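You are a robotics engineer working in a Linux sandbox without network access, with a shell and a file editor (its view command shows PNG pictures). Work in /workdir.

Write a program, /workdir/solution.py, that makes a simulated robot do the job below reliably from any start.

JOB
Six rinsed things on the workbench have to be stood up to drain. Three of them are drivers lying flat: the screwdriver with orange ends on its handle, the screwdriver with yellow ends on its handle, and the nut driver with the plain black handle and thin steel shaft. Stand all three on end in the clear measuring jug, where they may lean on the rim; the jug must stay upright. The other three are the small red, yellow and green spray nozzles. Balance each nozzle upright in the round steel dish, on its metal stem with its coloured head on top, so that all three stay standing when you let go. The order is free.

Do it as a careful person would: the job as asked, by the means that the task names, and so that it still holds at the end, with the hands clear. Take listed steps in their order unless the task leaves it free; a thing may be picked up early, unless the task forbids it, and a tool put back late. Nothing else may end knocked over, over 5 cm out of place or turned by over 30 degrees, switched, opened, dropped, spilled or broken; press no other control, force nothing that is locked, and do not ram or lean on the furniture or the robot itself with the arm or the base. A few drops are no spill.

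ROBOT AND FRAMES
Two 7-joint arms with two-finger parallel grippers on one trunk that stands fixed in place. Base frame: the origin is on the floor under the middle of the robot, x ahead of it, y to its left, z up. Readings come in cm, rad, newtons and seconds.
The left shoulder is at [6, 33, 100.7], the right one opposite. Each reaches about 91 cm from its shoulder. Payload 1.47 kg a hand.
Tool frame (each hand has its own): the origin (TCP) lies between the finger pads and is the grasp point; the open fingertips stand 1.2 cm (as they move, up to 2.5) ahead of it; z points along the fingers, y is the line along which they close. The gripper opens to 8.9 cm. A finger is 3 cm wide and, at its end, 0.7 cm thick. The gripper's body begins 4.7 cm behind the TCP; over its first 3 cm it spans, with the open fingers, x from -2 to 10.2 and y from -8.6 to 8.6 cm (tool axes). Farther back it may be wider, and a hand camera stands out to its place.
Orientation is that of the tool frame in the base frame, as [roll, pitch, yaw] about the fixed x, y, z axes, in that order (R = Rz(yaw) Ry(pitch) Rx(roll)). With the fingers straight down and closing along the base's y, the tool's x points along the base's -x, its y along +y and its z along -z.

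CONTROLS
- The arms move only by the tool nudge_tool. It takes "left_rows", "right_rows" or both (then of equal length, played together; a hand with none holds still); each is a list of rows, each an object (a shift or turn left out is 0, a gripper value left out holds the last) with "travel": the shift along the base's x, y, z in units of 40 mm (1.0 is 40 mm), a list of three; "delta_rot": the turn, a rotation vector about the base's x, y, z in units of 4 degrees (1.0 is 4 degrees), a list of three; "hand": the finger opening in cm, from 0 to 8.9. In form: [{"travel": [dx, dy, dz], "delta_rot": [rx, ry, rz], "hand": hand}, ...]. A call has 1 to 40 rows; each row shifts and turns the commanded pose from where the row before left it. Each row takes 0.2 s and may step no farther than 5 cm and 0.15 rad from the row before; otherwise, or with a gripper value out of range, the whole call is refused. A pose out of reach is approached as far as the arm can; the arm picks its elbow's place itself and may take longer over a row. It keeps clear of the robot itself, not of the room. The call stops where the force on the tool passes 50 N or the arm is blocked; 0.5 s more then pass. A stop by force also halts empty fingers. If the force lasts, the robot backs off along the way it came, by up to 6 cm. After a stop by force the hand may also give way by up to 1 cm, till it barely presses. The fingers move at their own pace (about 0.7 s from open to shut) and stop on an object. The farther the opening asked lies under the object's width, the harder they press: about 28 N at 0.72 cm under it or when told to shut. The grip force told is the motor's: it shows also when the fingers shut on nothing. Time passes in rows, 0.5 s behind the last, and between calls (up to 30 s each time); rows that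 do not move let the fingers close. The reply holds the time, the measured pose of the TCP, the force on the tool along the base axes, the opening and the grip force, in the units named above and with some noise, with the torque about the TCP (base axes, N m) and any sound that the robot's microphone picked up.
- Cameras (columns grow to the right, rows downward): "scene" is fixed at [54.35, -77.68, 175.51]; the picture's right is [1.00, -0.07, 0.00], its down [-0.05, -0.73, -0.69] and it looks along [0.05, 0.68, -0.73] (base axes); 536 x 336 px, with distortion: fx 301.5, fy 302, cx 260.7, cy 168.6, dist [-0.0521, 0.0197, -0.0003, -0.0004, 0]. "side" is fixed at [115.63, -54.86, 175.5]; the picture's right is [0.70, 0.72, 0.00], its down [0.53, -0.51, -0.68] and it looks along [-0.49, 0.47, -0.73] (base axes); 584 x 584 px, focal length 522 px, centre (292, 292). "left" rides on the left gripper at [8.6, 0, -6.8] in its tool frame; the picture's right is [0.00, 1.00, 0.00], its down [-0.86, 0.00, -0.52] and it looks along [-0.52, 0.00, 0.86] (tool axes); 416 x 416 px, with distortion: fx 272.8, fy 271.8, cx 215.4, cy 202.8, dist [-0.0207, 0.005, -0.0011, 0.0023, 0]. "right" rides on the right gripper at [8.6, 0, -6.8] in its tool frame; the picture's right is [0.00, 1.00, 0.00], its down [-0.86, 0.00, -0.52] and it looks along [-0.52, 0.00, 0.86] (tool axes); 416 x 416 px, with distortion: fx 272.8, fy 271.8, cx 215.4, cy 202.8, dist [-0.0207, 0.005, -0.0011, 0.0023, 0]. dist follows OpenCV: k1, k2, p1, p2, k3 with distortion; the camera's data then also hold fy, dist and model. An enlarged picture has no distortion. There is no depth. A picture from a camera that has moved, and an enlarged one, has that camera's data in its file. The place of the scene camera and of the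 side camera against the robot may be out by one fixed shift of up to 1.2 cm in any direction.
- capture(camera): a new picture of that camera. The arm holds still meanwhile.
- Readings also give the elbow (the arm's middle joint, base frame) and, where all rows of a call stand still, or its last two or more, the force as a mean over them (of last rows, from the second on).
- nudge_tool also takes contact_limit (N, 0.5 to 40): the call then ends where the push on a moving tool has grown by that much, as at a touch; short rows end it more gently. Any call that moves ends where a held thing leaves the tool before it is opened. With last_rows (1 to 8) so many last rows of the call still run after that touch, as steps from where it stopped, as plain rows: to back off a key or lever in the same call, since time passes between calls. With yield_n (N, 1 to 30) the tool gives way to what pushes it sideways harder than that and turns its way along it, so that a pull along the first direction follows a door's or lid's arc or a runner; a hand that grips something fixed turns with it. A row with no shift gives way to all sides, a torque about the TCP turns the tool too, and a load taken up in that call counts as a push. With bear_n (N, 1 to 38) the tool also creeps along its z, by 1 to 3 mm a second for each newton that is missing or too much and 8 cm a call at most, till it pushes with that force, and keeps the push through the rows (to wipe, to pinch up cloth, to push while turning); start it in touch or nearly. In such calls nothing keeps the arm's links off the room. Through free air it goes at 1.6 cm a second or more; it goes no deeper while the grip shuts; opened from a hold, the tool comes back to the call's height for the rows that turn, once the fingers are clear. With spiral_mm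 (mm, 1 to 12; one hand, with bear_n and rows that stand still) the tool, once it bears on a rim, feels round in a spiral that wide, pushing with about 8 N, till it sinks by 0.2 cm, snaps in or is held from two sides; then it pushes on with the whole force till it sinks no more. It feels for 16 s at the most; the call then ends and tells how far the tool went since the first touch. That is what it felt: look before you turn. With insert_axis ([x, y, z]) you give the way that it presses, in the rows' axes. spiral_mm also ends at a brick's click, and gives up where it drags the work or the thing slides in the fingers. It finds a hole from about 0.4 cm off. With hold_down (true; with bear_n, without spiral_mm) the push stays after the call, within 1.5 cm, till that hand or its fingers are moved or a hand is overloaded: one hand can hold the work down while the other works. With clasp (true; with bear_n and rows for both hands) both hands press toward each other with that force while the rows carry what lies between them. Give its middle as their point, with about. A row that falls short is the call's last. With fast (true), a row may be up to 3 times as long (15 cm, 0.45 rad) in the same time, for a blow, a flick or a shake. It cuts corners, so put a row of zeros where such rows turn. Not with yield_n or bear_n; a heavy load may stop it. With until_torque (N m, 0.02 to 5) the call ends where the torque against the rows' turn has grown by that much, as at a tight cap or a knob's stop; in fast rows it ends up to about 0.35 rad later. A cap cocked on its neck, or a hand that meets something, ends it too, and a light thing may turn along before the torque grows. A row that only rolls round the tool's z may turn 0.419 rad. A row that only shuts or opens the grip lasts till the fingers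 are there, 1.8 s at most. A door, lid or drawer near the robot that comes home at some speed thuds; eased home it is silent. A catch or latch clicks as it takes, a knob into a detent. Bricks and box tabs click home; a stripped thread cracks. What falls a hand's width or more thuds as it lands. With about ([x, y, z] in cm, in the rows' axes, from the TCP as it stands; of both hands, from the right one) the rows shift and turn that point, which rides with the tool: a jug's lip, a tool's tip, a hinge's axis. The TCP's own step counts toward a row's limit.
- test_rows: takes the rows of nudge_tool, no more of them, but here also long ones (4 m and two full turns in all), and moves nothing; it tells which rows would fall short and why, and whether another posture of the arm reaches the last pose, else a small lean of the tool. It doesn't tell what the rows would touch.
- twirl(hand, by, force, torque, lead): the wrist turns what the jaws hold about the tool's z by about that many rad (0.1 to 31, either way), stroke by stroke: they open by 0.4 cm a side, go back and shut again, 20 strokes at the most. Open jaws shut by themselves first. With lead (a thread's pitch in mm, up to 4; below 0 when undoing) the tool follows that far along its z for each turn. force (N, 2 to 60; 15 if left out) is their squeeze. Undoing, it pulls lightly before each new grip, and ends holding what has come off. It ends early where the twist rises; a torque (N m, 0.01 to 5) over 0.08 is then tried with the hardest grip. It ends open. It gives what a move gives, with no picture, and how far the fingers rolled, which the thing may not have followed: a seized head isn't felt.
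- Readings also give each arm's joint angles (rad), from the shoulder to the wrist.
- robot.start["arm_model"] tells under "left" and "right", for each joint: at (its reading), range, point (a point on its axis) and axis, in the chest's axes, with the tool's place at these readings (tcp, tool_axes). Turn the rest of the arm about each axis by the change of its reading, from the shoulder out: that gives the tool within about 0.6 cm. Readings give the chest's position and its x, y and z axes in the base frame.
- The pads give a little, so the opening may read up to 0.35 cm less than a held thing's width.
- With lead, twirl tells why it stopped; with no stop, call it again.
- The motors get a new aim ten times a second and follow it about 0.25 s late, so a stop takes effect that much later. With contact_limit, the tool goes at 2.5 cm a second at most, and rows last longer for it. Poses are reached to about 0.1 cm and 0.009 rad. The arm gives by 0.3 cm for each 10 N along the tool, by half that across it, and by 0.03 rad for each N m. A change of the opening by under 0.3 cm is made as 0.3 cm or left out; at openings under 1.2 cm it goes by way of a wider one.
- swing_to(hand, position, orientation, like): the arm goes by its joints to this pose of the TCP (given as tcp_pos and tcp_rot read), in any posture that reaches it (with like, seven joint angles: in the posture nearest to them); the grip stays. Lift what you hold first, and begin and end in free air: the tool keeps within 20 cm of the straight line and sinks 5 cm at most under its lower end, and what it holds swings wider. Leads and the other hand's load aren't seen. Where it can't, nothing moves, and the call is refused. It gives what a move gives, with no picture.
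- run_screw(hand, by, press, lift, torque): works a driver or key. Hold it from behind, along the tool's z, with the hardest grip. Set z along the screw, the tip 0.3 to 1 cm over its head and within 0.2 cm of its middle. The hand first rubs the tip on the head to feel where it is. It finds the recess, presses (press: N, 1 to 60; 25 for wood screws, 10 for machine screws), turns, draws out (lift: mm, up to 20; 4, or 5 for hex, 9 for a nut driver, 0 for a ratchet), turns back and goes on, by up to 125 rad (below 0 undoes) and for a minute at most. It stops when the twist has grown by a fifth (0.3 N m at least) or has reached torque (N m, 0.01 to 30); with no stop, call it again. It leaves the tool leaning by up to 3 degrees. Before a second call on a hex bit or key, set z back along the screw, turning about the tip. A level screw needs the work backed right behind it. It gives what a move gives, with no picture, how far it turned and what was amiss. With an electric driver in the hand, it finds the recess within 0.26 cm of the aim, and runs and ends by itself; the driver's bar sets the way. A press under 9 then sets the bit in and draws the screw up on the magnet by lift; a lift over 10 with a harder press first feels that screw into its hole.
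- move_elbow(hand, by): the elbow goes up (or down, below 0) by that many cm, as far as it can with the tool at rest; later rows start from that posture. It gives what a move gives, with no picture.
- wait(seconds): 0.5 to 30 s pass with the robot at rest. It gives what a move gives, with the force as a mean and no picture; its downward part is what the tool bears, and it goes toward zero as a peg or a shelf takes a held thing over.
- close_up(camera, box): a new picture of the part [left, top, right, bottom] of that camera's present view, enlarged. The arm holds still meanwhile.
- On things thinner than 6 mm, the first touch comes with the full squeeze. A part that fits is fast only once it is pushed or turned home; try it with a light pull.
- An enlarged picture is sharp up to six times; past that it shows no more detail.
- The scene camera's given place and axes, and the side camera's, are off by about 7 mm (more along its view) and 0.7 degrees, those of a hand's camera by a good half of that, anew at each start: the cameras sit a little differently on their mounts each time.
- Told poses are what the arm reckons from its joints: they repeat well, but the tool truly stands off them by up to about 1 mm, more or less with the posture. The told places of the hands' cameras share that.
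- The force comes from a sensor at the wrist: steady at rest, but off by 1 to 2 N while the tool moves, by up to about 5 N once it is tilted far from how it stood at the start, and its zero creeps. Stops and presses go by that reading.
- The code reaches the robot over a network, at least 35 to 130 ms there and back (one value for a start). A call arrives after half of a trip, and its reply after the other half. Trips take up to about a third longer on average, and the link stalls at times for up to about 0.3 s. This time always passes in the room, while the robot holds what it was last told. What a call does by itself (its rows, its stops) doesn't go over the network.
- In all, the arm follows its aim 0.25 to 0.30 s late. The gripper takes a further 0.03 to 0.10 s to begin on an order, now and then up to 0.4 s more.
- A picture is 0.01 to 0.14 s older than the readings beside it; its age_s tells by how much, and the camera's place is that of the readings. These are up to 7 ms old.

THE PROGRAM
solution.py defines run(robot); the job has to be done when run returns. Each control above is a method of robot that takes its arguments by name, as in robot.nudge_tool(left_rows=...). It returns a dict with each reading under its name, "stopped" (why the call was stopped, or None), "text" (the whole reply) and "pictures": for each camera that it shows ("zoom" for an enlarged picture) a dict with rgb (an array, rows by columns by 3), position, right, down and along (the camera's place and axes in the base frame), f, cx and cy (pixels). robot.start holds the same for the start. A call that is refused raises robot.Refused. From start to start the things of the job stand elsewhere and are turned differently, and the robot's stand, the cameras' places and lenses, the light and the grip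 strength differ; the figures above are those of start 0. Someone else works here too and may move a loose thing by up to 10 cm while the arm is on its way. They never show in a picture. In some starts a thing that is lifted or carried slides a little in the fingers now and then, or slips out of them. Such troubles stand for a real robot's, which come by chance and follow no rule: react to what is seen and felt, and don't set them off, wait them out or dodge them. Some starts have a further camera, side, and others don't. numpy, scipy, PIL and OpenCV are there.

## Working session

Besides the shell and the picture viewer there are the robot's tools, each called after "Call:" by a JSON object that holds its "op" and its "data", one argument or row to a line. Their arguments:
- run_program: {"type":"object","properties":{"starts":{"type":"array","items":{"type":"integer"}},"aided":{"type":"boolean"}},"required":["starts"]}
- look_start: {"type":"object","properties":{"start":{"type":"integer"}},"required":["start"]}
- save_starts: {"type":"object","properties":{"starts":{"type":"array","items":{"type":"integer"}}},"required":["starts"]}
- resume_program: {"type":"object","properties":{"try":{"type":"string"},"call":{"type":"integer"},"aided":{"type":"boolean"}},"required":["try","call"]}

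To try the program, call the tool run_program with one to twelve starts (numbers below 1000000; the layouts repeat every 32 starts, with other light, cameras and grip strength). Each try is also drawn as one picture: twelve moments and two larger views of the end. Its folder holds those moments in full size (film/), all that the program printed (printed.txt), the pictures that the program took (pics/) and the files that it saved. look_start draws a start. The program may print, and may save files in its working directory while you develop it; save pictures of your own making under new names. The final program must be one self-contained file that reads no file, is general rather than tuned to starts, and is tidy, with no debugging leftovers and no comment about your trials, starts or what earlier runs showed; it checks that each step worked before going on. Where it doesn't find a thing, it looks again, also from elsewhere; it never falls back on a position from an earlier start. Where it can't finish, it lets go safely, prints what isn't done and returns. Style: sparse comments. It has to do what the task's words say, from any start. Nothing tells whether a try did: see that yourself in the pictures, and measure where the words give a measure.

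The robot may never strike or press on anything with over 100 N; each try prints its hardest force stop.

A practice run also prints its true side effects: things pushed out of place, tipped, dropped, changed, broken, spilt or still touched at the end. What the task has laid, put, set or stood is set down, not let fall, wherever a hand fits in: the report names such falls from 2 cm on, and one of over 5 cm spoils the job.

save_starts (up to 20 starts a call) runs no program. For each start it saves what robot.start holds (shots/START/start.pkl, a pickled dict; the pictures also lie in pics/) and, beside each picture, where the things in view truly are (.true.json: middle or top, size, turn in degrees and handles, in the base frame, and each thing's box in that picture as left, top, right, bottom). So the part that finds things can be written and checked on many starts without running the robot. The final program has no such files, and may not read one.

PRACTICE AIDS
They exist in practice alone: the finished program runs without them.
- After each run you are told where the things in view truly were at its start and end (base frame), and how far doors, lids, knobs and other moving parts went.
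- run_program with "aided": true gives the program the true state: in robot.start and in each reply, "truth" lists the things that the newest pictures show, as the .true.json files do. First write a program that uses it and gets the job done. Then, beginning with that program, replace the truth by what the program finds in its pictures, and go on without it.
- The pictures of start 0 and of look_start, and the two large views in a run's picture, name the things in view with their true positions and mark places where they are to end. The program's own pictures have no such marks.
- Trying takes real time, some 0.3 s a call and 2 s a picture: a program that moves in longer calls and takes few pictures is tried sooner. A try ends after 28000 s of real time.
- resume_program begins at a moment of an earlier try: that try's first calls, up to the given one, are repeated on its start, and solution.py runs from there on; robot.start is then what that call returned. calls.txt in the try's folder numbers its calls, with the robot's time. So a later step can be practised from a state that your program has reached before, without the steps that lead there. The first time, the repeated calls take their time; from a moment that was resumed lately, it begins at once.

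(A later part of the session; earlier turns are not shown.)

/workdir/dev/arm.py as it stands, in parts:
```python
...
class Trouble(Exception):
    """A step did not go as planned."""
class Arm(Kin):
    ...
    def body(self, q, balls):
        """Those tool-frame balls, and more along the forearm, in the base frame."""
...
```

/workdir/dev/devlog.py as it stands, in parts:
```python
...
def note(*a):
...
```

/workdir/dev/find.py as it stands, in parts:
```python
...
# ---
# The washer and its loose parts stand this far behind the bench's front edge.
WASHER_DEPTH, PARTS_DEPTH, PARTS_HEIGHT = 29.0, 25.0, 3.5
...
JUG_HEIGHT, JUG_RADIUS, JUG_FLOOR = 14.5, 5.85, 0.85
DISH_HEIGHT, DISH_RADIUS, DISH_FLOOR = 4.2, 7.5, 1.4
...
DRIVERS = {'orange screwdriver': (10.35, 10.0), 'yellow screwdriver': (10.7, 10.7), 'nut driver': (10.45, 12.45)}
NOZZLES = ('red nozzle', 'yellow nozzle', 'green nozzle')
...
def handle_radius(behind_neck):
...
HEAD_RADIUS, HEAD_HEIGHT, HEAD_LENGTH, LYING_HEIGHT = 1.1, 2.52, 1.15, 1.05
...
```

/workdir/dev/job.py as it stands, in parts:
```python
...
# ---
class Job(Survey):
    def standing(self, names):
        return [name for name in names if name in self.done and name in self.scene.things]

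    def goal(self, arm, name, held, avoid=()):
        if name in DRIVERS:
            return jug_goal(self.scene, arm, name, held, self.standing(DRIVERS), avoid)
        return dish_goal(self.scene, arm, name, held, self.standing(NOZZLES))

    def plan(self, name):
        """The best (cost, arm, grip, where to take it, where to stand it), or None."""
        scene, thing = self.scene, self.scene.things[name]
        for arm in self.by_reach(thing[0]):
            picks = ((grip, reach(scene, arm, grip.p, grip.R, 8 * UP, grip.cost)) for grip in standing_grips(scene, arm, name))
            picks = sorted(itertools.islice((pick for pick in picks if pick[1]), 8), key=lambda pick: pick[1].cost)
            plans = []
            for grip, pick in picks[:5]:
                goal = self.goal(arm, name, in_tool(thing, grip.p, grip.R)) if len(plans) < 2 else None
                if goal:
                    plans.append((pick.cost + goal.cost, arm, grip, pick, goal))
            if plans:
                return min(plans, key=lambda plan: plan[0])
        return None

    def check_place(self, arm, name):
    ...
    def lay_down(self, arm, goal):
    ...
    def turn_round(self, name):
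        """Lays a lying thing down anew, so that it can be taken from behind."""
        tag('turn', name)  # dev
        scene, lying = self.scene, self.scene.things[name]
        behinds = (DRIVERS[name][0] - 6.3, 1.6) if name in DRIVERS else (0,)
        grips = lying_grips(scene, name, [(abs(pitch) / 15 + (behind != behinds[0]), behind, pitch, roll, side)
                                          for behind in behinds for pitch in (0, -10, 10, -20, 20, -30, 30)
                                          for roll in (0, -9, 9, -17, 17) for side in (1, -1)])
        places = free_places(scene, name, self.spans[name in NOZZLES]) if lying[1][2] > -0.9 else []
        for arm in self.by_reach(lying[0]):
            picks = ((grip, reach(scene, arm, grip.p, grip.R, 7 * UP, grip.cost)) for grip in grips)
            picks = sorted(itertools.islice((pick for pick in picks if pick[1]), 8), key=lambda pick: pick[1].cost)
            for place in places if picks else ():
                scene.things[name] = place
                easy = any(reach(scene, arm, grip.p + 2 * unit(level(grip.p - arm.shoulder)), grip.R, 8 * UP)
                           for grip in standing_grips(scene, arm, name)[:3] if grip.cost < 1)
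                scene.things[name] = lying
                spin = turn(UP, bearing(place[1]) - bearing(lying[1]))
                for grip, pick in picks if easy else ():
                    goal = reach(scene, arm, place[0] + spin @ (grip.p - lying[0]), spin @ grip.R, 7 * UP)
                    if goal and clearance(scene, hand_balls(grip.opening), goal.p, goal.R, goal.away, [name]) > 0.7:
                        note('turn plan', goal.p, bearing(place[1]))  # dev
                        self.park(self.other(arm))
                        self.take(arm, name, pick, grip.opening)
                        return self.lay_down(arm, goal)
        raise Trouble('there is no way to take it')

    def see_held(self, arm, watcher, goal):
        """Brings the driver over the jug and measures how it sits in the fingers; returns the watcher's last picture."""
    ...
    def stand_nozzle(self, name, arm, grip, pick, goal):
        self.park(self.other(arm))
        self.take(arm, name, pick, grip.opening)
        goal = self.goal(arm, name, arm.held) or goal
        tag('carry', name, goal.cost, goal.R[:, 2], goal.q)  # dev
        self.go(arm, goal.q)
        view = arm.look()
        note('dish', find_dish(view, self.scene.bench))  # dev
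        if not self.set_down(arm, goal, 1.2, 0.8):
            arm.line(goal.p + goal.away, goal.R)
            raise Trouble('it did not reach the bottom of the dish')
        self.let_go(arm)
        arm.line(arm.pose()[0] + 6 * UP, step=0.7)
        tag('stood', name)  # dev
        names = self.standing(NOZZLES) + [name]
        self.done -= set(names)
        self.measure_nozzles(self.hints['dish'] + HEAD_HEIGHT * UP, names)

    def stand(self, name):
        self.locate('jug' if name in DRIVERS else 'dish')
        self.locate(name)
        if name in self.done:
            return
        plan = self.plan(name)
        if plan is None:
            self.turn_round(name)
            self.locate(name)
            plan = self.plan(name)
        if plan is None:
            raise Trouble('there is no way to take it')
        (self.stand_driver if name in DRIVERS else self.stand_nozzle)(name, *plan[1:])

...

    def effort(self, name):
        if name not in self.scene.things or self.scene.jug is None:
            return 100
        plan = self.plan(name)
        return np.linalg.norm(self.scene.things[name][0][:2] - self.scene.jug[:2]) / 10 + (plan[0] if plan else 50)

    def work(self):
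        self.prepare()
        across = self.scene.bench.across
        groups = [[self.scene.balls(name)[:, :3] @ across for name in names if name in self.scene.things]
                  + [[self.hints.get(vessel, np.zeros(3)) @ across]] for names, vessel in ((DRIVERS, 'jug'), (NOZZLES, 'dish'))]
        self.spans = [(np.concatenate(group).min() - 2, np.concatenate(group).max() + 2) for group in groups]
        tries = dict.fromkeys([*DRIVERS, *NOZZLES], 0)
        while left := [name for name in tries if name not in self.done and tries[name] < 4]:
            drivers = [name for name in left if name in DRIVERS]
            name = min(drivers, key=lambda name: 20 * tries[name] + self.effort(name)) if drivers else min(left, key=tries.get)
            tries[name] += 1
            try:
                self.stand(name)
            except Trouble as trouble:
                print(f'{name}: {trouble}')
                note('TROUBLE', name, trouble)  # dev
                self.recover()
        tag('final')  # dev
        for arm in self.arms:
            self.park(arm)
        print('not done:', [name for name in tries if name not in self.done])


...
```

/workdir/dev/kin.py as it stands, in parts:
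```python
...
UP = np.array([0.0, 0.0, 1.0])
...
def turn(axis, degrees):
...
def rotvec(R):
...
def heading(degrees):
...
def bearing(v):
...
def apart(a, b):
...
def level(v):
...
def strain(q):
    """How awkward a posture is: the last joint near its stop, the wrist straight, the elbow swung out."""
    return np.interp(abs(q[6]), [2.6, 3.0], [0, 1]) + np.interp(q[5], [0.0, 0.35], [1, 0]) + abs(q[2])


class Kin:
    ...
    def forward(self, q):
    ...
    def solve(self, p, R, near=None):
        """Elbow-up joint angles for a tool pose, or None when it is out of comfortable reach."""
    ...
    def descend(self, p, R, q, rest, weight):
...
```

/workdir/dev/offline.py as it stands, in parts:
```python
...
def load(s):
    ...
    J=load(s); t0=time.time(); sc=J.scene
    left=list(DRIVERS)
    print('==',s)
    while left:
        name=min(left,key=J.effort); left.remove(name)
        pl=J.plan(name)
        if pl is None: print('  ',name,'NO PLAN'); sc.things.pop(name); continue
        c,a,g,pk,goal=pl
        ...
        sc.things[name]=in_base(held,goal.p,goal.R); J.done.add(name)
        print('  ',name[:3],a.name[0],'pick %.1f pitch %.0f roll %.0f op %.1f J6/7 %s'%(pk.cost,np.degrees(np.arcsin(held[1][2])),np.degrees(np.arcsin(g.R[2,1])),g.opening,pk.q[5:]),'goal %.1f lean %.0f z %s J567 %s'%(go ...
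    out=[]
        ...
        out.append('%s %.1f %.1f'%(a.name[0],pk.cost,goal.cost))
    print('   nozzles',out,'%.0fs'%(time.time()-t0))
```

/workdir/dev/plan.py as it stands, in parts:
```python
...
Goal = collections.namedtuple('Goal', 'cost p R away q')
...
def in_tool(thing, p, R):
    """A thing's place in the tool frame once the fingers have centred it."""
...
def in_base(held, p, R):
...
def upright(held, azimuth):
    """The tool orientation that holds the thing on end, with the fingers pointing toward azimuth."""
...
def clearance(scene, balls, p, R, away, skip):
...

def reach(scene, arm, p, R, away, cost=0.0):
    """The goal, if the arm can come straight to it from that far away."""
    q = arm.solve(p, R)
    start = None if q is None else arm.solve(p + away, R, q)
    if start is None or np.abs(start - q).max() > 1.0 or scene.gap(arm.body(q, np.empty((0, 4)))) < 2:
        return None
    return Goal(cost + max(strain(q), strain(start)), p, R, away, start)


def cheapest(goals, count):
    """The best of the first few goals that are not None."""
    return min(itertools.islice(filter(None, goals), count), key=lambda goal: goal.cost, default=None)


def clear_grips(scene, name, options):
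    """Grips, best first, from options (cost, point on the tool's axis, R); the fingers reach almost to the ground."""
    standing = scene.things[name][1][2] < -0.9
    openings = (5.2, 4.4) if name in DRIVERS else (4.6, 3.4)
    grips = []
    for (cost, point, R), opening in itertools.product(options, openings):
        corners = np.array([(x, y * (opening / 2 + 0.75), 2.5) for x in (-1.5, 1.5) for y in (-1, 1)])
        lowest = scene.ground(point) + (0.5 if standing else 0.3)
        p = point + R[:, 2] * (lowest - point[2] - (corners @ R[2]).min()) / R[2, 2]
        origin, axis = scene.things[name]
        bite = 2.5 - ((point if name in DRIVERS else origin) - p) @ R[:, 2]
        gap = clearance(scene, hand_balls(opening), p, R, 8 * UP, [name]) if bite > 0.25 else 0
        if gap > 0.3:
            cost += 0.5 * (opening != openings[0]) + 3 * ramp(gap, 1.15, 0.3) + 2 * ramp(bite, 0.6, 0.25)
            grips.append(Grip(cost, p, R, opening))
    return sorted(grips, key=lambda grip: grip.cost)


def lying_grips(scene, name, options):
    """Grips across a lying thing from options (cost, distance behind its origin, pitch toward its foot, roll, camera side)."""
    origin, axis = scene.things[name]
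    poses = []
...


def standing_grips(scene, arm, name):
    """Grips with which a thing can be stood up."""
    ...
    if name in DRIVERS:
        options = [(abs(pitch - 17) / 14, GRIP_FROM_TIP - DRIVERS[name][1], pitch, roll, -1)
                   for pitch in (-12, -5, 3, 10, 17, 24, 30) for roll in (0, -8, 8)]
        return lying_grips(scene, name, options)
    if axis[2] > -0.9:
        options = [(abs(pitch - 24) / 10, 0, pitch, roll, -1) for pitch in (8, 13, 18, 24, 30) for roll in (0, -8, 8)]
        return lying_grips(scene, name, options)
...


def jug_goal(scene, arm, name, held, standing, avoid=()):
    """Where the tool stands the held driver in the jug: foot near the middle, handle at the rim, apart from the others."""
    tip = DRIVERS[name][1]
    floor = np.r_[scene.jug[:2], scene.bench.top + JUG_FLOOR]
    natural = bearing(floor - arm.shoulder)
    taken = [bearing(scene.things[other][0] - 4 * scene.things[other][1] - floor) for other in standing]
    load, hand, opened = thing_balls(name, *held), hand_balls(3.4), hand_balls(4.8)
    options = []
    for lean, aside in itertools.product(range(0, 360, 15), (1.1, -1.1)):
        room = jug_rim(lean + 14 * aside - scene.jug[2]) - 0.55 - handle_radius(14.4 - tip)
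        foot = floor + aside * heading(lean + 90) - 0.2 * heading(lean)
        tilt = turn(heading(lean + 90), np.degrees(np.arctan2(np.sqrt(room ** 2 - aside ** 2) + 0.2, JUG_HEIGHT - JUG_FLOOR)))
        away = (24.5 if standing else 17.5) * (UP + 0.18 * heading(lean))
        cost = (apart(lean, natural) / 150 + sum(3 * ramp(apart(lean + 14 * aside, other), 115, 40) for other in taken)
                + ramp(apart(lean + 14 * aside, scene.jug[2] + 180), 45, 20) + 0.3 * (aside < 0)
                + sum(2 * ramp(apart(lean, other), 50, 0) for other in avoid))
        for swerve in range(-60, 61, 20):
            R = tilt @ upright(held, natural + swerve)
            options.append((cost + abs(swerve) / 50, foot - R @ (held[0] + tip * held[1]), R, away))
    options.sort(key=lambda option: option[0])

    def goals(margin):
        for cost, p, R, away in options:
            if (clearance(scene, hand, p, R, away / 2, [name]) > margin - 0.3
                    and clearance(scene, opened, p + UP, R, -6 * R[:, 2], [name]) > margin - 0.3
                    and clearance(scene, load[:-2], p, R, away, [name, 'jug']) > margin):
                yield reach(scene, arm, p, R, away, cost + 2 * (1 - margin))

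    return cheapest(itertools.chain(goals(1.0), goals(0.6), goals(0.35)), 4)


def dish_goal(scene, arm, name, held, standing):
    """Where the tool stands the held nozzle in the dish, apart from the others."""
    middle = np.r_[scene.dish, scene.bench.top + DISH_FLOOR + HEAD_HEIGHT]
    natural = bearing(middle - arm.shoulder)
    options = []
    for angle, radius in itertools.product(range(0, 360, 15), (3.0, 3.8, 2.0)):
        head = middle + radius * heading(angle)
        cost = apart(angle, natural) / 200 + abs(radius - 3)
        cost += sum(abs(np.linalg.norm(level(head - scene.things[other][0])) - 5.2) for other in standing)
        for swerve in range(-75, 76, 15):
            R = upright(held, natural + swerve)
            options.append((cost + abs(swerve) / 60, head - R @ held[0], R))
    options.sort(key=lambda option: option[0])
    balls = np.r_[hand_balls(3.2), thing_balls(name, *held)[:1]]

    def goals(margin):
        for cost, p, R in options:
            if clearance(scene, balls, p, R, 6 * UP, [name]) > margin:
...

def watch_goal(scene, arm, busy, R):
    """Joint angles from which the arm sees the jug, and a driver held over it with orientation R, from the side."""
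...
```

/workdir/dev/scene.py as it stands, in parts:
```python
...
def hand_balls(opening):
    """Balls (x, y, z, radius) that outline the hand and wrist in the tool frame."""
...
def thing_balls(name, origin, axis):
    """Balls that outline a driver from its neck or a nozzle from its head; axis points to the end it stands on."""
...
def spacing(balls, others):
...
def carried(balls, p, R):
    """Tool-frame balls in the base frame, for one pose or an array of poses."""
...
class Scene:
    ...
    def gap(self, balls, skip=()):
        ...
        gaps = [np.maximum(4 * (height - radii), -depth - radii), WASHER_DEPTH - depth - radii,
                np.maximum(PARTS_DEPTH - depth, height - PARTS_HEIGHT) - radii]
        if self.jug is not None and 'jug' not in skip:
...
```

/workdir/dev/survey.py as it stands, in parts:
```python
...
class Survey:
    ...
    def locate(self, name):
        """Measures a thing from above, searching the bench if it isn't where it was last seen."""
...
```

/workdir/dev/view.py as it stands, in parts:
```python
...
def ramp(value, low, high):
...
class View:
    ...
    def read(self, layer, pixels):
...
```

View /workdir/m.png

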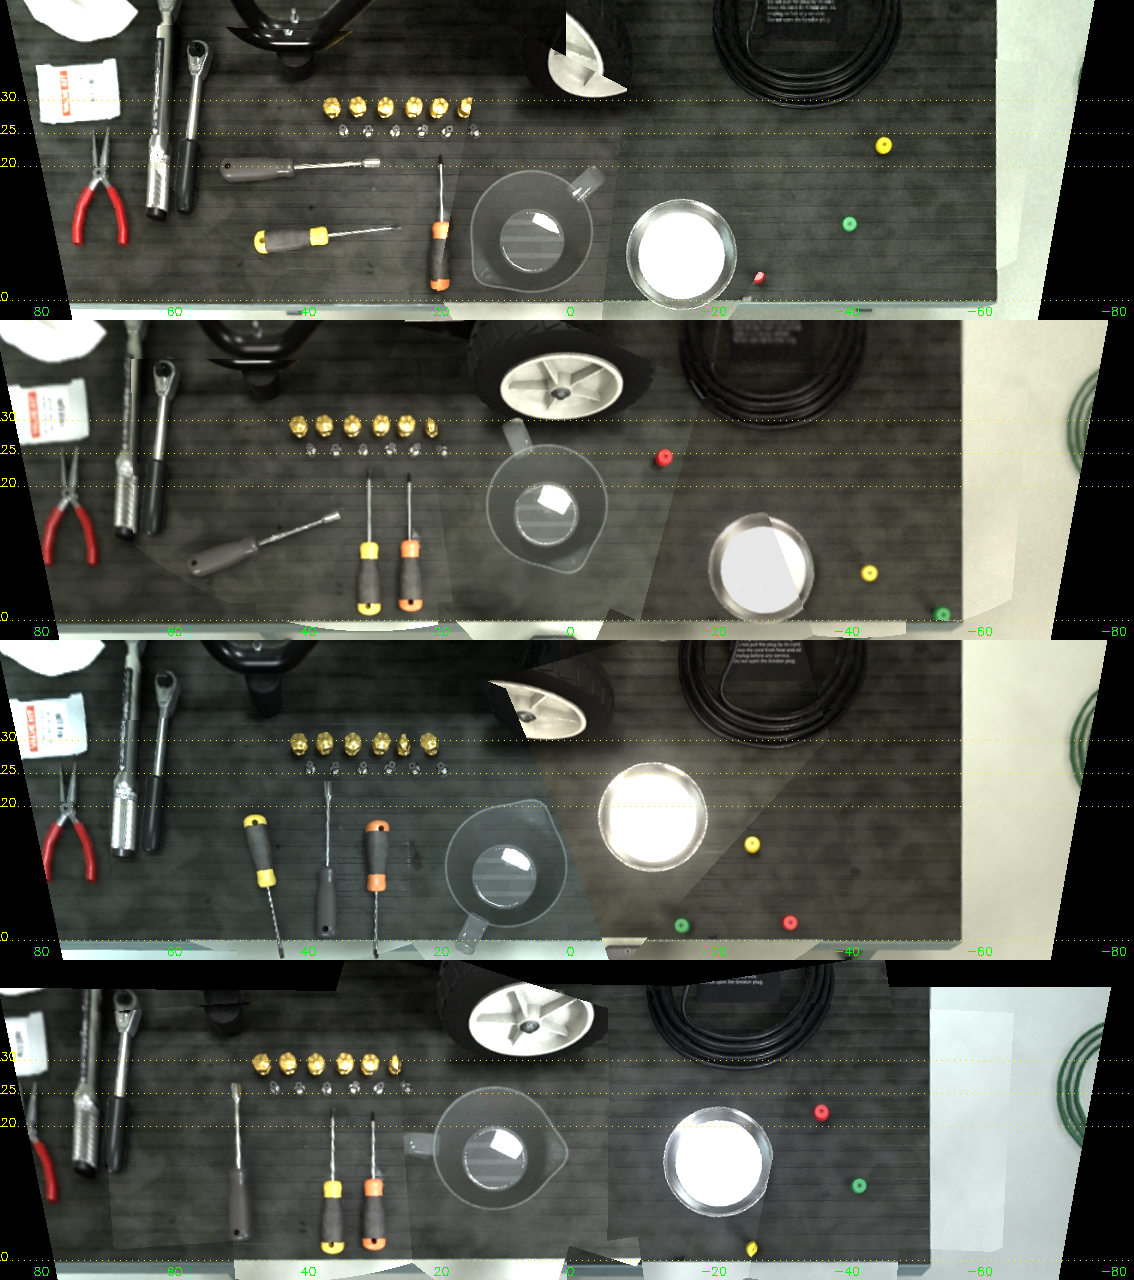

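```bash
cd /workdir/dev; python - <<'E'
s=open('kin.py').read()
s=s.replace('''    """How awkward a posture is: the last joint near its stop, the wrist straight, the elbow swung out."""
    return np.interp(abs(q[6]), [2.6, 3.0], [0, 1]) + np.interp(q[5], [0.0, 0.35], [1, 0]) + abs(q[2])
''','''    """How awkward a posture is: the wrist twisted far or straight, the elbow swung out."""
    twist = np.interp(abs(q[6]), [2.6, 3.0], [0, 1]) + np.interp(abs(q[4]), [1.7, 2.6], [0, 1.5])
    return twist + np.interp(q[5], [0.0, 0.35], [1, 0]) + abs(q[2])
''')
open('kin.py','w').write(s)
s=open('find.py').read()
s=s.replace("# The washer and its loose parts stand this far behind the bench's front edge.","# The washer, and on the left its loose parts, stand this far behind the bench's front edge.")
open('find.py','w').write(s)
s=open('scene.py').read()
s=s.replace("np.maximum(PARTS_DEPTH - depth, height - PARTS_HEIGHT) - radii]","np.max([PARTS_DEPTH - depth, height - PARTS_HEIGHT, 5 - points @ self.bench.across], 0) - radii]")
open('scene.py','w').write(s)
s=open('plan.py').read()
a=s.index("def cheapest"); b=s.index("def clear_grips")
s=s[:a]+'''def best_goal(scene, arm, options, room):
    """The cheapest reachable option (cost, p, R, away); the less room an option leaves, the more it costs."""
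    best = None
    for cost, p, R, away in sorted(options, key=lambda option: option[0]):
        if best and cost > best.cost - 0.3:
            break
        gap = room(p, R, away)
        cost += 4 * ramp(gap, 1.3, 0.3) ** 2
        goal = reach(scene, arm, p, R, away, cost) if gap > 0.3 and not (best and cost > best.cost) else None
        if goal and not (best and goal.cost > best.cost):
            best = goal
    return best


'''+s[b:]
a=s.index("    options.sort(key=lambda option: option[0])\n\n    def goals(margin):\n        for cost, p, R, away"); b=s.index("def dish_goal")
s=s[:a]+'''
    def room(p, R, away):
        return min(clearance(scene, hand, p, R, away / 2, [name]), clearance(scene, opened, p + UP, R, -6 * R[:, 2], [name]),
                   clearance(scene, load[:-2], p, R, away, [name, 'jug']))

    return best_goal(scene, arm, options, room)


'''+s[b:]
a=s.index("def dish_goal"); b=s.index("def watch_goal")
s=s[:a]+'''def dish_goal(scene, arm, name, held, standing):
    """Where the tool stands the held nozzle in the dish: at a corner of a triangle, the farthest first."""
    middle = np.r_[scene.dish, scene.bench.top + DISH_FLOOR + HEAD_HEIGHT]
    natural = bearing(middle - arm.shoulder)
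    options = []
    for angle, radius in itertools.product(natural + np.arange(0, 360, 20), (2.8, 3.5, 1.8)):
        head = middle + radius * heading(angle)
        cost = apart(angle, natural) / 100 * (not standing) + 1.5 * abs(radius - 2.8)
        cost += sum(abs(np.linalg.norm(level(head - scene.things[other][0])) - 4.85) for other in standing)
        for swerve in range(-75, 76, 15):
            R = upright(held, natural + swerve)
            options.append((cost + abs(swerve) / 80, head - R @ held[0], R, 6 * UP))
    balls = np.r_[hand_balls(3.1), thing_balls(name, *held)[:1]]
    return best_goal(scene, arm, options, lambda p, R, away: clearance(scene, balls, p, R, away, [name]))


'''+s[b:]
s=s.replace("for pitch in (-12, -5, 3, 10, 17, 24, 30) for roll","for pitch in (-12, -5, 3, 10, 17, 24) for roll")
s=s.replace("for pitch in (8, 13, 18, 24, 30) for roll","for pitch in (8, 13, 18, 24, 28) for roll")
open('plan.py','w').write(s)
s=open('job.py').read()
a=s.index("    def effort(self, name):"); b=s.index("    def work(self):")
s=s[:a]+'''    def order(self, names):
        """The cheapest order in which to stand these drivers, and its cost."""
        things, options = self.scene.things, [(0, [])] * (not names)
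        for name in names:
            plan, lying = self.plan(name), things.pop(name)
            if plan:
                _, _, grip, _, goal = plan
                things[name] = in_base(in_tool(lying, grip.p, grip.R), goal.p, goal.R)
                self.done.add(name)
            cost, rest = self.order([other for other in names if other != name])
            options.append((cost + (plan[0] if plan else HARD + len(rest)), [name] + rest))
            things[name] = lying
            self.done.discard(name)
        return min(options)

'''+s[b:]
s=s.replace("""            if plans:
                return min(plans, key=lambda plan: plan[0])
        return None
""","""            best = min(plans, key=lambda plan: plan[0], default=None)
            if best and best[0] < limit:
                return best
        return None
""")
s=s.replace("def plan(self, name):","def plan(self, name, limit=np.inf):")
s=s.replace("plan, lying = self.plan(name), things","plan, lying = self.plan(name, HARD), things")
s=s.replace("class Job(Survey):","HARD = 7.5\n\n\nclass Job(Survey):")
s=s.replace("""        tries = dict.fromkeys([*DRIVERS, *NOZZLES], 0)
""","""        seen = [name for name in DRIVERS if name in self.scene.things and self.scene.jug is not None]
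        tries = dict.fromkeys([*self.order(seen)[1], *DRIVERS, *NOZZLES], 0)
        note('order', list(tries))  # dev
""")
s=s.replace("""            drivers = [name for name in left if name in DRIVERS]
            name = min(drivers, key=lambda name: 20 * tries[name] + self.effort(name)) if drivers else min(left, key=tries.get)
""","""            name = min(left, key=lambda name: tries[name] // 2)
""")
s=s.replace("np.concatenate(group).max() + 2)","np.concatenate(group).max() - 2)")
s=s.replace("""        plan = self.plan(name)
        if plan is None:
            self.turn_round(name)
            self.locate(name)
            plan = self.plan(name)
""","""        plan = self.plan(name, HARD)
        if plan is None and self.turn_round(name):
            self.locate(name)
        plan = plan or self.plan(name)
""")
s=s.replace("""                        return self.lay_down(arm, goal)
        raise Trouble('there is no way to take it')
""","""                        self.lay_down(arm, goal)
                        return True
        return False
""")
s=s.replace("for pitch in (0, -10, 10, -20, 20, -30, 30)\n                                          for roll in (0, -9, 9, -17, 17) for side in (1, -1)])","for pitch in (0, -10, 10, -20, 20, -30, 30)\n                                          for roll in (0, -9, 9, -17, 17) for side in (1, -1) if side * pitch > -25])")
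open('job.py','w').write(s)
s=open('offline.py').read()
s=s.replace("""    left=list(DRIVERS)
    print('==',s)
    while left:
        name=min(left,key=J.effort); left.remove(name)
        pl=J.plan(name)
""","""    c,left=J.order(list(DRIVERS))
    print('==',s,'%.1f %.0fs'%(c,time.time()-t0))
    for name in left:
        pl=J.plan(name,HARD)
""")
s=s.replace("'pick %.1f pitch %.0f roll %.0f op %.1f J6/7 %s'%(pk.cost,np.degrees(np.arcsin(held[1][2])),np.degrees(np.arcsin(g.R[2,1])),g.opening,pk.q[5:]),'goal %.1f lean %.0f z %s J567 %s'%(goal.cost,bearing(goal.away),goal.R[:,2],goal.q[4:]),'watch',None if q is None else (eye[:2]-sc.jug[:2]).round())","'%.1f p%.0f r%.0f o%.1f'%(pk.cost,np.degrees(np.arcsin(held[1][2])),np.degrees(np.arcsin(g.R[2,1])),g.opening),'| %.1f l%.0f J%s'%(goal.cost,bearing(goal.away),goal.q[4:].round(1)),'NOWATCH' if q is None else '',end='')")
s=s.replace("print('==',s,'%.1f %.0fs'%(c,time.time()-t0))","print('==',s,'%.0fs'%(time.time()-t0),end='')")
s=s.replace("print('  ',name,'NO PLAN');","print('  ',name[:3],'NO PLAN',end='');")
s=s.replace("print('   nozzles',out,'%.0fs'%(time.time()-t0))","print(' N',*out,flush=True)")
open('offline.py','w').write(s)
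E
(timeout 570 python offline.py $(seq 0 15) > /tmp/o1.txt &  timeout 570 python offline.py $(seq 16 31) > /tmp/o2.txt; wait); cat /tmp/o1.txt /tmp/o2.txt | sed 's/   */ /g'
```

```text
== 0 18s yel l 3.4 p17 r0 o4.4 | 0.7 l-15 J[ 0.5 0.7 -0.6] ora l 1.3 p17 r0 o5.2 | 1.9 l105 J[-1.1 0.7 1.6] nut NO PLAN N r 0.3 0.0 r 0.3 0.8 r 0.3 1.0
== 1 46s yel l 0.0 p17 r0 o5.2 | 0.6 l-30 J[ 0.7 0.6 -0.8] ora l 0.4 p17 r0 o5.2 | 1.9 l-150 J[-1.6 1.2 1.7] nut l 1.6 p10 r0 o4.4 | 3.1 l90 J[ 1.8 1.3 -1.8] N r 0.9 0.0 r 0.4 1.1 r 0.3 0.9
== 2 15s ora r 1.8 p17 r0 o4.4 | 0.5 l-15 J[-0.8 0.6 0.9] yel r 0.1 p17 r0 o5.2 | 1.7 l105 J[-1.6 1.3 1.7] nut r 0.6 p24 r0 o5.2 | 3.0 l-135 J[ 1.5 1.4 -1.7] N r 0.3 0.0 r 0.3 0.8 r 2.3 1.1
== 3 37s nut l 0.6 p24 r0 o5.2 | 0.7 l0 J[ 0.1 0.8 -0. ] ora l 2.8 p17 r0 o4.4 | 1.8 l-90 J[-1.1 0.8 0.9] yel NO PLAN N r 1.3 0.8 r 0.3 0.5 r 0.3 1.5
== 4 23s ora l 2.8 p17 r0 o4.4 | 1.1 l30 J[ 1.3 0.7 -1.2] yel l 1.9 p24 r0 o5.2 | 1.0 l-90 J[-1. 0.9 0.9] nut l 1.0 p3 r0 o5.2 | 2.8 l150 J[-1.6 1.6 2.1] N r 0.3 0.8 r 1.1 0.5 r 0.3 1.5
== 5 28s ora l 2.8 p17 r0 o4.4 | 0.7 l0 J[ 0.8 0.7 -0.8] nut l 0.1 p17 r0 o5.2 | 1.6 l-75 J[-1. 0.8 0.9] yel NO PLAN N r 0.3 0.0 r 1.3 1.1 r 0.3 6.1
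== 6 32s nut l 1.6 p17 r0 o5.2 | 0.8 l15 J[ 1. 0.7 -1. ] ora l 1.0 p3 r0 o5.2 | 1.9 l-150 J[ 0.4 -0.7 -0.5] yel l 1.6 p-5 r0 o5.2 | 4.7 l120 J[ 1.9 1.7 -2. ] N r 0.3 0.1 r 0.3 0.8 r 0.3 1.0
== 7 17s yel l 2.9 p17 r0 o4.4 | 0.8 l-45 J[-0.8 0.7 0.7] ora l 0.5 p17 r0 o5.2 | 1.7 l75 J[ 1.5 1.2 -1.5] nut NO PLAN N r 2.0 0.0 r 0.3 0.8 r 0.3 1.0
== 8 34s yel l 2.4 p17 r0 o4.4 | 0.6 l-15 J[ 0.8 0.6 -0.9] ora l 0.7 p17 r0 o5.2 | 1.8 l-135 J[-1.6 1.3 1.6] nut l 1.9 p24 r0 o5.2 | 3.2 l105 J[ 1.5 1.3 -1.7] N r 1.9 0.8 r 0.3 0.5 r 0.3 1.5
== 9 14s ora l 2.8 p17 r0 o4.4 | 0.7 l-30 J[ 0.7 0.6 -0.8] yel l 1.9 p24 r0 o5.2 | 1.7 l90 J[ 1.4 1.2 -1.5] nut l 0.0 p17 r0 o5.2 | 2.3 l-150 J[-1.6 1.2 1.7] N r 0.3 0.0 r 0.3 0.8 r 0.3 0.9
== 10 21s nut l 0.6 p17 r0 o5.2 | 0.6 l-15 J[ 0.7 0.7 -0.7] yel l 1.6 p-5 r0 o5.2 | 2.1 l-135 J[ 0.2 -0.8 -0.5] ora l 0.8 p17 r0 o5.2 | 2.6 l120 J[-1. -0.4 1. ] N r 0.3 0.1 r 0.3 0.8 r 0.3 1.3
== 11 15s ora l 3.3 p10 r8 o4.4 | 0.8 l0 J[ 0.8 0.6 -0.8] yel l 1.4 p17 r0 o5.2 | 2.0 l120 J[-1. -0.4 1.1] nut l 0.8 p17 r0 o5.2 | 3.4 l-120 J[-1.5 1.1 1.4] N r 0.3 0.0 r 0.3 0.8 r 0.3 1.0
== 12 17s ora l 0.7 p10 r0 o5.2 | 1.2 l-75 J[-1.1 0.6 0.9] yel l 1.6 p-5 r0 o5.2 | 1.6 l60 J[-0.5 -0.4 0.7] nut l 1.1 p17 r0 o5.2 | 3.0 l180 J[ 0.5 -0.4 -0.6] N r 0.3 0.0 r 0.3 0.8 r 0.3 1.0
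== 13 32s yel l 0.3 p17 r0 o5.2 | 0.7 l-15 J[ 0.6 0.7 -0.7] ora l 0.7 p17 r0 o5.2 | 1.9 l-135 J[ 1. 0.7 -1.4] nut l 0.5 p17 r0 o5.2 | 2.2 l105 J[-1.2 0.7 1.7] N r 0.3 0.0 r 0.3 0.9 r 0.3 6.1
== 14 19s ora l 2.8 p17 r0 o4.4 | 1.0 l30 J[ 1.2 0.7 -1.2] yel l 1.9 p24 r0 o5.2 | 1.1 l-90 J[-1. 0.9 0.9] nut NO PLAN N r 0.3 0.0 r 0.3 0.8 r 0.3 1.0
== 15 26s ora l 3.2 p10 r8 o4.4 | 0.5 l-15 J[ 1. 0.5 -1. ] yel l 1.8 p17 r0 o5.2 | 1.9 l-135 J[-1.6 1.2 1.7] nut l 1.0 p3 r0 o5.2 | 2.2 l105 J[-0.4 -0.7 0.6] N r 0.7 0.0 r 0.3 0.8 r 0.3 0.9
== 16 32s yel l 3.7 p17 r0 o4.4 | 0.6 l-15 J[ 0.8 0.6 -0.8] ora l 0.8 p17 r0 o5.2 | 1.9 l-135 J[-1.6 1.2 1.6] nut l 1.6 p-5 r0 o5.2 | 2.6 l105 J[ 0.7 -0.9 -0.3] N r 0.3 0.0 r 0.3 0.8 r 0.3 6.1
== 17 26s yel l 3.7 p17 r0 o4.4 | 0.6 l-15 J[ 0.8 0.7 -0.8] ora l 0.8 p17 r0 o5.2 | 1.9 l-135 J[-1.6 1.2 1.6] nut l 1.0 p3 r0 o5.2 | 2.2 l105 J[-0.4 -0.7 0.5] N r 0.3 0.0 r 0.3 0.8 r 0.3 2.0
== 18 19s yel l 3.7 p17 r0 o4.4 | 0.7 l-15 J[ 0.5 0.8 -0.6] ora l 0.8 p17 r0 o5.2 | 1.9 l-135 J[ 1. 0.7 -1.4] nut NO PLAN N r 1.2 0.0 r 0.3 0.8 r 1.3 1.6
== 19 35s yel l 4.0 p24 r0 o4.4 | 0.5 l-30 J[ 0.5 0.8 -0.7] ora l 0.7 p17 r0 o5.2 | 1.9 l-150 J[-1.6 1.3 1.7] nut l 1.9 p24 r0 o5.2 | 3.0 l90 J[ 1.5 1.3 -1.6] N r 0.5 0.5 r 0.3 0.8 r 0.3 0.9
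== 20 18s nut l 1.6 p17 r0 o5.2 | 0.6 l-15 J[ 0.7 0.7 -0.7] ora l 0.8 p17 r0 o5.2 | 2.1 l-135 J[ 1.1 0.7 -1.5] yel l 0.0 p17 r0 o5.2 | 2.5 l120 J[-0.9 -0.4 1. ] N r 0.3 0.0 r 0.3 0.8 r 0.3 1.0
== 21 45s ora l 0.4 p17 r0 o5.2 | 0.5 l-30 J[ 0.7 0.6 -0.8] yel l 0.5 p17 r0 o5.2 | 1.9 l90 J[-1.2 0.7 1.6] nut l 0.5 p10 r0 o5.2 | 2.4 l-150 J[-1.8 1.3 1.8] N r 0.3 0.0 r 1.9 0.8 r 1.9 2.3
== 22 34s yel l 3.7 p17 r0 o4.4 | 0.9 l30 J[ 1.2 0.7 -1.1] ora l 1.2 p24 r0 o5.2 | 1.1 l-90 J[-1. 0.8 0.9] nut l 1.6 p-5 r0 o5.2 | 2.9 l150 J[ 1.8 1.7 -2.2] N r 0.3 0.5 r 0.3 0.5 r 0.3 2.0
== 23 26s yel l 3.8 p17 r0 o4.4 | 0.6 l-15 J[ 0.7 0.7 -0.8] ora l 1.6 p17 r0 o5.2 | 1.9 l-135 J[-1.6 1.2 1.6] nut l 0.9 p17 r0 o5.2 | 2.2 l105 J[-1.2 0.7 1.7] N r 0.3 0.0 r 0.8 1.1 r 0.3 2.6
== 24 28s yel l 2.9 p17 r0 o4.4 | 1.1 l30 J[ 0.9 0.7 -0.9] ora l 0.5 p17 r0 o5.2 | 1.2 l-90 J[-0.8 0.8 0.7] nut l 1.0 p3 r0 o5.2 | 2.4 l150 J[ 0. -0.8 0. ] N r 0.3 0.0 r 0.3 0.8 r 0.3 1.0
== 25 20s yel l 3.7 p17 r0 o4.4 | 0.6 l-30 J[ 0.7 0.6 -0.8] nut l 1.6 p-5 r0 o5.2 | 2.3 l90 J[-0.3 -0.9 0.5] ora l 0.8 p17 r0 o5.2 | 3.4 l-135 J[-1.6 1.3 1.6] N r 0.3 0.0 r 0.3 0.9 r 0.3 6.1
== 26 26s ora l 3.8 p24 r0 o4.4 | 0.6 l-15 J[ 0.5 0.8 -0.6] nut l 1.6 p-5 r0 o5.2 | 2.0 l-135 J[ 0.2 -0.9 -0.5] yel l 1.4 p17 r0 o5.2 | 3.1 l105 J[ 1.6 1.2 -1.7] N r 1.2 0.7 r 0.3 0.8 r 0.3 1.0
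== 27 26s yel l 3.4 p10 r-8 o4.4 | 0.6 l-15 J[ 1.1 0.5 -1.1] nut l 2.1 p-12 r0 o5.2 | 2.6 l120 J[-1.7 1.6 2.2] ora l 1.6 p17 r0 o5.2 | 3.7 l-120 J[-1.6 1.3 1.6] N r 0.3 0.2 r 0.3 0.8 r 0.3 1.0
== 28 18s yel l 3.4 p10 r-8 o4.4 | 0.5 l-15 J[ 1. 0.5 -1. ] ora l 1.6 p17 r0 o5.2 | 1.9 l105 J[ 1.6 1.2 -1.7] nut NO PLAN N r 1.5 1.7 r 0.3 0.5 r 0.3 6.8
== 29 17s ora l 0.2 p17 r0 o5.2 | 0.5 l-30 J[ 0.8 0.6 -0.8] yel l 0.8 p17 r0 o5.2 | 1.9 l90 J[ 1.6 1.2 -1.7] nut l 0.0 p17 r0 o5.2 | 2.4 l-150 J[-1.6 1.3 1.7] N r 0.3 0.0 r 0.6 1.1 r 0.3 1.8
== 30 15s yel l 2.1 p-12 r0 o5.2 | 1.7 l60 J[-0.2 -0.9 0.4] ora l 0.4 p17 r0 o5.2 | 1.0 l-60 J[-0.9 0.8 0.8] nut l 1.6 p17 r0 o5.2 | 2.5 l180 J[ 0.6 -0.5 -0.6] N r 0.3 0.0 r 0.3 1.1 r 0.3 2.6
== 31 16s yel l 3.4 p10 r-8 o4.4 | 0.6 l-15 J[ 0.9 0.5 -0.9] ora l 1.6 p17 r0 o5.2 | 2.0 l105 J[-1.2 0.7 1.6] nut NO PLAN N r 0.3 0.0 r 0.3 0.8 r 0.3 1.0
```

```bash
cd /workdir/dev; python - <<'E'
s=open('plan.py').read()
a=s.index("def reach("); b=s.index("def best_goal")
s=s[:a]+'''def reach(scene, arm, p, R, away, cost=0.0):
    """The goal, if the arm can come straight to it from that far away."""
    path = [arm.solve(p, R)]
    for share in np.linspace(0, 1, int(np.linalg.norm(away) / 8.5) + 2)[1:]:
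        q = None if path[-1] is None else arm.solve(p + share * away, R, path[-1])
        if q is None or np.abs(q - path[-1]).max() > 0.9:
            return None
        path.append(q)
    if scene.gap(arm.body(path[0], np.empty((0, 4)))) < 2:
        return None
    return Goal(cost + max(map(strain, path)), p, R, away, path[-1])


'''+s[b:]
open('plan.py','w').write(s)
E
cat > /tmp/d.py <<'E'
import sys; sys.path.insert(0,'/workdir/dev')
from offline import *
import plan
for s,order in ((3,'noy'),(5,'ony'),(0,'yon'),(7,'yon')):
    J=load(s); sc=J.scene; print('==',s,sc.jug)
    for k in order:
        name=[n for n in DRIVERS if n[0]==k][0]
        pl=J.plan(name)
        if pl is None:
            a=J.arms[0]; gs=standing_grips(sc,a,name); print('NO',len(gs),[reach(sc,a,g.p,g.R,8*UP) is not None for g in gs[:10]]); continue
        c,a,g,pk,goal=pl
        held=in_tool(sc.things[name],g.p,g.R); p,R,away=goal.p,goal.R,goal.away
        print(k,'%.1f %.1f'%(pk.cost,goal.cost),'lean %.0f'%bearing(away),R[:,2],goal.q,np.array([clearance(sc, hand_balls(3.4), p, R, away / 2, [name]), clearance(sc, hand_balls(4.8), p + UP, R, -6 * R[:, 2], [name]),clearance(sc, thing_balls(name,*held)[:-2], p, R, away, [name, 'jug'])]))
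        sc.things[name]=in_base(held,goal.p,goal.R); J.done.add(name)
E
python /tmp/d.py; python /tmp/n.py 5 13 28
```

```text
== 3 [73.97  3.23 23.  ]
n 0.6 0.7 lean 0 [ 0.69 -0.37 -0.63] [ 0.31  0.71  0.06  0.71  0.11  0.84 -0.05] [1.39 2.48 2.27]
o 2.8 1.8 lean -90 [ 0.95  0.02 -0.3 ] [ 0.71  0.47 -0.06  1.06 -1.05  0.75  0.88] [1.12 2.11 1.  ]
y 1.6 9.2 lean -150 [ 0.93 -0.35 -0.08] [ 0.7   0.13  0.08  1.74  1.13 -0.47 -1.33] [0.75 1.74 0.34]
== 5 [ 71.53   9.93 148.  ]
o 2.8 0.7 lean 0 [ 0.63 -0.61 -0.48] [ 0.11  0.43  0.1   1.22  0.78  0.68 -0.79] [1.25 2.28 5.62]
n 0.1 1.6 lean -75 [ 0.93  0.1  -0.35] [ 0.64  0.36 -0.05  1.2  -1.02  0.78  0.86] [1.13 2.11 1.26]
y 1.6 6.8 lean -150 [ 0.56 -0.78 -0.28] [ 0.14 -0.09  0.12  1.77  1.27  0.7  -1.69] [1.11 2.09 0.43]
== 0 [75.09 12.39 65.  ]
y 3.4 0.7 lean -15 [ 0.66 -0.54 -0.53] [ 0.1   0.61  0.14  0.94  0.54  0.74 -0.63] [1.33 2.4  6.7 ]
o 1.3 1.9 lean 105 [ 0.9   0.3  -0.32] [ 0.46  0.04 -0.14  1.61 -1.14  0.67  1.57] [1.13 2.12 1.26]
NO 34 [False, False, False, False, False, False, False, False, False, False]
== 7 [  67.81    2.41 -155.  ]
y 2.9 0.8 lean -45 [ 0.87 -0.03 -0.49] [ 0.65  0.43 -0.1   1.22 -0.75  0.66  0.75] [1.15 2.12 9.33]
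o 0.5 1.7 lean 75 [ 0.37 -0.93 -0.08] [-0.06  0.21  0.07  1.49  1.53  1.17 -1.52] [1.33 2.22 1.26]
NO 34 [False, False, False, False, False, False, False, False, False, False]
== 5 [ 69.8 -15.3] jug [ 71.53   9.93 148.  ] [array([ 75.9, -40.8]), array([ 81.4, -45.4]), array([ 63.5, -32.3])]
right cost 0.3 0.0 r 2.8 ang 0 az 0 tilt 22 gap 1.25 [-0.    0.    0.93] [ 0.27  0.48  0.    1.53 -0.    0.75  0.  ] 0.3s
right cost 1.3 1.1 r 2.8 ang -180 az 0 tilt 31 gap 1.24 [-0.    0.    1.04] [ 0.27  0.22  0.    1.99 -0.    0.39  0.  ] 0.5s
right cost 0.3 6.1 r 2.8 ang -120 az -60 tilt 22 gap 0.71 [ 0.   -0.    0.93] [ 0.4   0.48 -0.07  1.47 -0.36  1.05  1.27] 1.1s
== 13 [ 74.9 -14.7] jug [72.17  4.33 -9.  ] [array([ 65.4, -35. ]), array([ 80.5, -49.5]), array([ 72.4, -58. ])]
right cost 0.3 0.0 r 2.8 ang -0 az -0 tilt 22 gap 1.25 [ 0.   -0.    0.93] [ 0.26  0.68  0.    1.21  0.    0.87 -0.  ] 0.3s
right cost 0.3 0.9 r 2.8 ang -180 az -0 tilt 31 gap 1.24 [-0.   -0.    1.04] [ 0.26  0.38  0.    1.76  0.    0.46 -0.  ] 0.5s
right cost 0.3 6.1 r 2.8 ang -120 az -60 tilt 22 gap 0.71 [-0.    0.    0.93] [ 0.38  0.7  -0.09  1.13 -0.32  1.16  1.22] 1.2s
== 28 [78.2 -3.2] jug [66.77 14.43 32.  ] [array([ 61.6, -12.3]), array([ 62.6, -25.3]), array([ 63.2, -17.1])]
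right cost 1.5 1.7 r 2.8 ang 80 az 0 tilt 22 gap 0.77 [ 0.   -0.    0.93] [ 0.43  0.97 -0.    0.71 -0.01  1.08  0.04] 0.5s
right cost 0.3 0.5 r 2.8 ang -160 az 30 tilt 22 gap 1.15 [ 0.   -0.    0.93] [ 0.29  0.83  0.06  0.95  0.19  1.05 -0.66] 0.3s
right cost 0.3 6.8 r 1.8 ang -80 az -15 tilt 22 gap 0.40 [ 0.   -0.    0.93] [ 0.41  0.98 -0.03  0.7  -0.08  1.1   0.29] 1.4s
```

```bash
cd /workdir/dev; python - <<'E'
s=open('plan.py').read()
a=s.index("def jug_goal("); b=s.index("def watch_goal")
s=s[:a]+'''def jug_goal(scene, arm, name, held, standing, avoid=()):
    """Where the tool stands the held driver in the jug: foot near the middle, handle at the rim, apart from the others."""
    tip = DRIVERS[name][1]
    floor = np.r_[scene.jug[:2], scene.bench.top + JUG_FLOOR]
    natural = bearing(floor - arm.shoulder)
    taken = [bearing(scene.things[other][0] - 4 * scene.things[other][1] - floor) for other in standing]
    load, hand, opened = thing_balls(name, *held), hand_balls(3.4), hand_balls(4.8)
    options = []
    for lean, foot in itertools.product(natural + np.arange(0, 360, 15), (1.2, 2.0, 0.0, -1.5)):
        rest = JUG_RADIUS - 0.55 - handle_radius(14.1 - tip)
        tilt = turn(heading(lean + 90), np.degrees(np.arctan2(rest - foot, JUG_HEIGHT - JUG_FLOOR)))
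        away = (24.5 if standing else 17.5) * (UP + 0.14 * heading(lean))
        cost = (apart(lean, natural) / 60 * (not standing) + sum(abs(apart(lean, other) - 120) / 25 for other in taken)
                + 1.5 * abs(foot - 1.2) + sum(2 * ramp(apart(lean, other), 50, 0) for other in avoid))
        for swerve in range(-60, 61, 20):
            R = tilt @ upright(held, natural + swerve)
            options.append((cost + abs(swerve) / 50, floor + foot * heading(lean) - R @ (held[0] + tip * held[1]), R, away))

    def room(p, R, away):
        return min(clearance(scene, hand, p, R, away / 2, [name]), clearance(scene, opened, p + UP, R, -6 * R[:, 2], [name]),
                   clearance(scene, load[:-2], p, R, away, [name, 'jug']) + 0.2)

    return best_goal(scene, arm, options, room)


def dish_goal(scene, arm, name, held, standing):
    """Where the tool stands the held nozzle in the dish: at the hardest free corner of the easiest triangle."""
    middle = np.r_[scene.dish, scene.bench.top + DISH_FLOOR + HEAD_HEIGHT]
    natural = bearing(middle - arm.shoulder)
    balls = np.r_[hand_balls(3.1), thing_balls(name, *held)[:1]]
    turns = [(abs(swerve) / 80, upright(held, natural + swerve)) for swerve in range(-75, 76, 15)]

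    def corner_goal(head, later):
        def room(p, R, away):
            gaps = [spacing(carried(balls, p, R), thing_balls(name, other, -UP)) for other in later]
            return min([clearance(scene, balls, p, R, away, [name]), *gaps])

        return best_goal(scene, arm, [(cost, head - R @ held[0], R, 6 * UP) for cost, R in turns], room)

    best = np.inf, None
    for radius, phase in itertools.product((2.8, 3.5), range(0, 120, 15)):
        corners, goals = [middle + radius * heading(natural + phase + angle) for angle in (0, 120, 240)], []
        for other in standing:
            corners.pop(np.linalg.norm(corners - scene.things[other][0], axis=1).argmin())
        cost = radius - 2.8
        for head in corners:
            if cost < best[0]:
                goals.append(corner_goal(head, [other for other in corners if other is not head]))
                cost += goals[-1].cost if goals[-1] else 8
        if cost < best[0] and any(goals):
            best = cost, max(filter(None, goals), key=lambda goal: goal.cost)._replace(cost=cost / len(corners))
    return best[1]


'''+s[b:]
open('plan.py','w').write(s)
s=open('job.py').read()
a=s.index("            picks = ((grip, reach(scene, arm, grip.p, grip.R, 8 * UP, grip.cost))"); b=s.index("            best = min(plans")
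s=s[:a]+'''            plans = {}
            for grip, pick in reachable(scene, arm, standing_grips(scene, arm, name)):
                held = in_tool(thing, grip.p, grip.R)
                angle = round(np.degrees(np.arctan2(held[1][0], held[1][2])) / 4)
                if angle not in plans and pick.cost + 1 < min([limit, *(plan[0] for plan in plans.values())]):
                    goal = self.goal(arm, name, held)
                    plans[angle] = pick.cost + goal.cost if goal else np.inf, arm, grip, pick, goal
'''+s[b:]
s=s.replace("best = min(plans, key=lambda plan: plan[0], default=None)","best = min(plans.values(), key=lambda plan: plan[0], default=None)")
s=s.replace("""            picks = ((grip, reach(scene, arm, grip.p, grip.R, 7 * UP, grip.cost)) for grip in grips)
            picks = sorted(itertools.islice((pick for pick in picks if pick[1]), 8), key=lambda pick: pick[1].cost)
""","""            picks = reachable(scene, arm, grips)
""")
s=s.replace("        goal = self.goal(arm, name, arm.held) or goal\n","")
open('job.py','w').write(s)
s=open('plan.py').read()
s=s.replace("def lying_grips(",'''def reachable(scene, arm, grips):
    """The first dozen grips that the arm can come down on, as (grip, goal), best first."""
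    picks = ((grip, reach(scene, arm, grip.p, grip.R, 8 * UP, grip.cost)) for grip in grips)
    return sorted(itertools.islice((pick for pick in picks if pick[1]), 12), key=lambda pick: pick[1].cost)


def lying_grips(''')
open('plan.py','w').write(s)
E
cat > /tmp/e.py <<'E'
import sys; sys.path.insert(0,'/workdir/dev')
from offline import *
J=load(0); sc=J.scene; a=J.arms[0]
for g in standing_grips(sc,a,'nut driver')[:3]:
    q=a.solve(g.p,g.R); print(g.p,g.R[:,2],g.R[:,0],q)
    rest=np.array([-0.2,0.2,0,1.5,0,0.8,0]); print(rotvec(a.forward(rest)[1].T@g.R))
    for r in (-2.6,-2,2,2.6): print(a.descend(g.p,g.R,np.r_[rest[:6],r],rest,0.01*np.array([1.5, 0.1, 1.5, 0.1, 1.0, 0.1, 0.1])))
    if q is not None: print(sc.gap(a.body(q,np.empty((0,4)))), a.solve(g.p+8*UP,g.R,q))
E
python /tmp/e.py
```

```text
[64.18 45.49 89.13] [ 0.08  0.28 -0.96] [-0.25 -0.92 -0.29] None
[-0.36 -0.58  2.05]
[-0.12  0.41 -0.01  1.76 -0.35  0.88 -1.75]
[-0.12  0.41 -0.01  1.76 -0.35  0.88 -1.75]
None
None
[64.24 45.71 89.02] [ 0.04  0.17 -0.98] [-0.25 -0.95 -0.17] None
[-0.48 -0.51  2.01]
[-0.16  0.44 -0.01  1.7  -0.19  0.93 -1.89]
[-0.16  0.44 -0.01  1.7  -0.19  0.93 -1.89]
None
None
[64.18 45.49 89.13] [ 0.08  0.28 -0.96] [-0.25 -0.92 -0.29] None
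[-0.36 -0.58  2.05]
[-0.12  0.41 -0.01  1.76 -0.35  0.88 -1.75]
[-0.12  0.41 -0.01  1.76 -0.35  0.88 -1.75]
None
None
```

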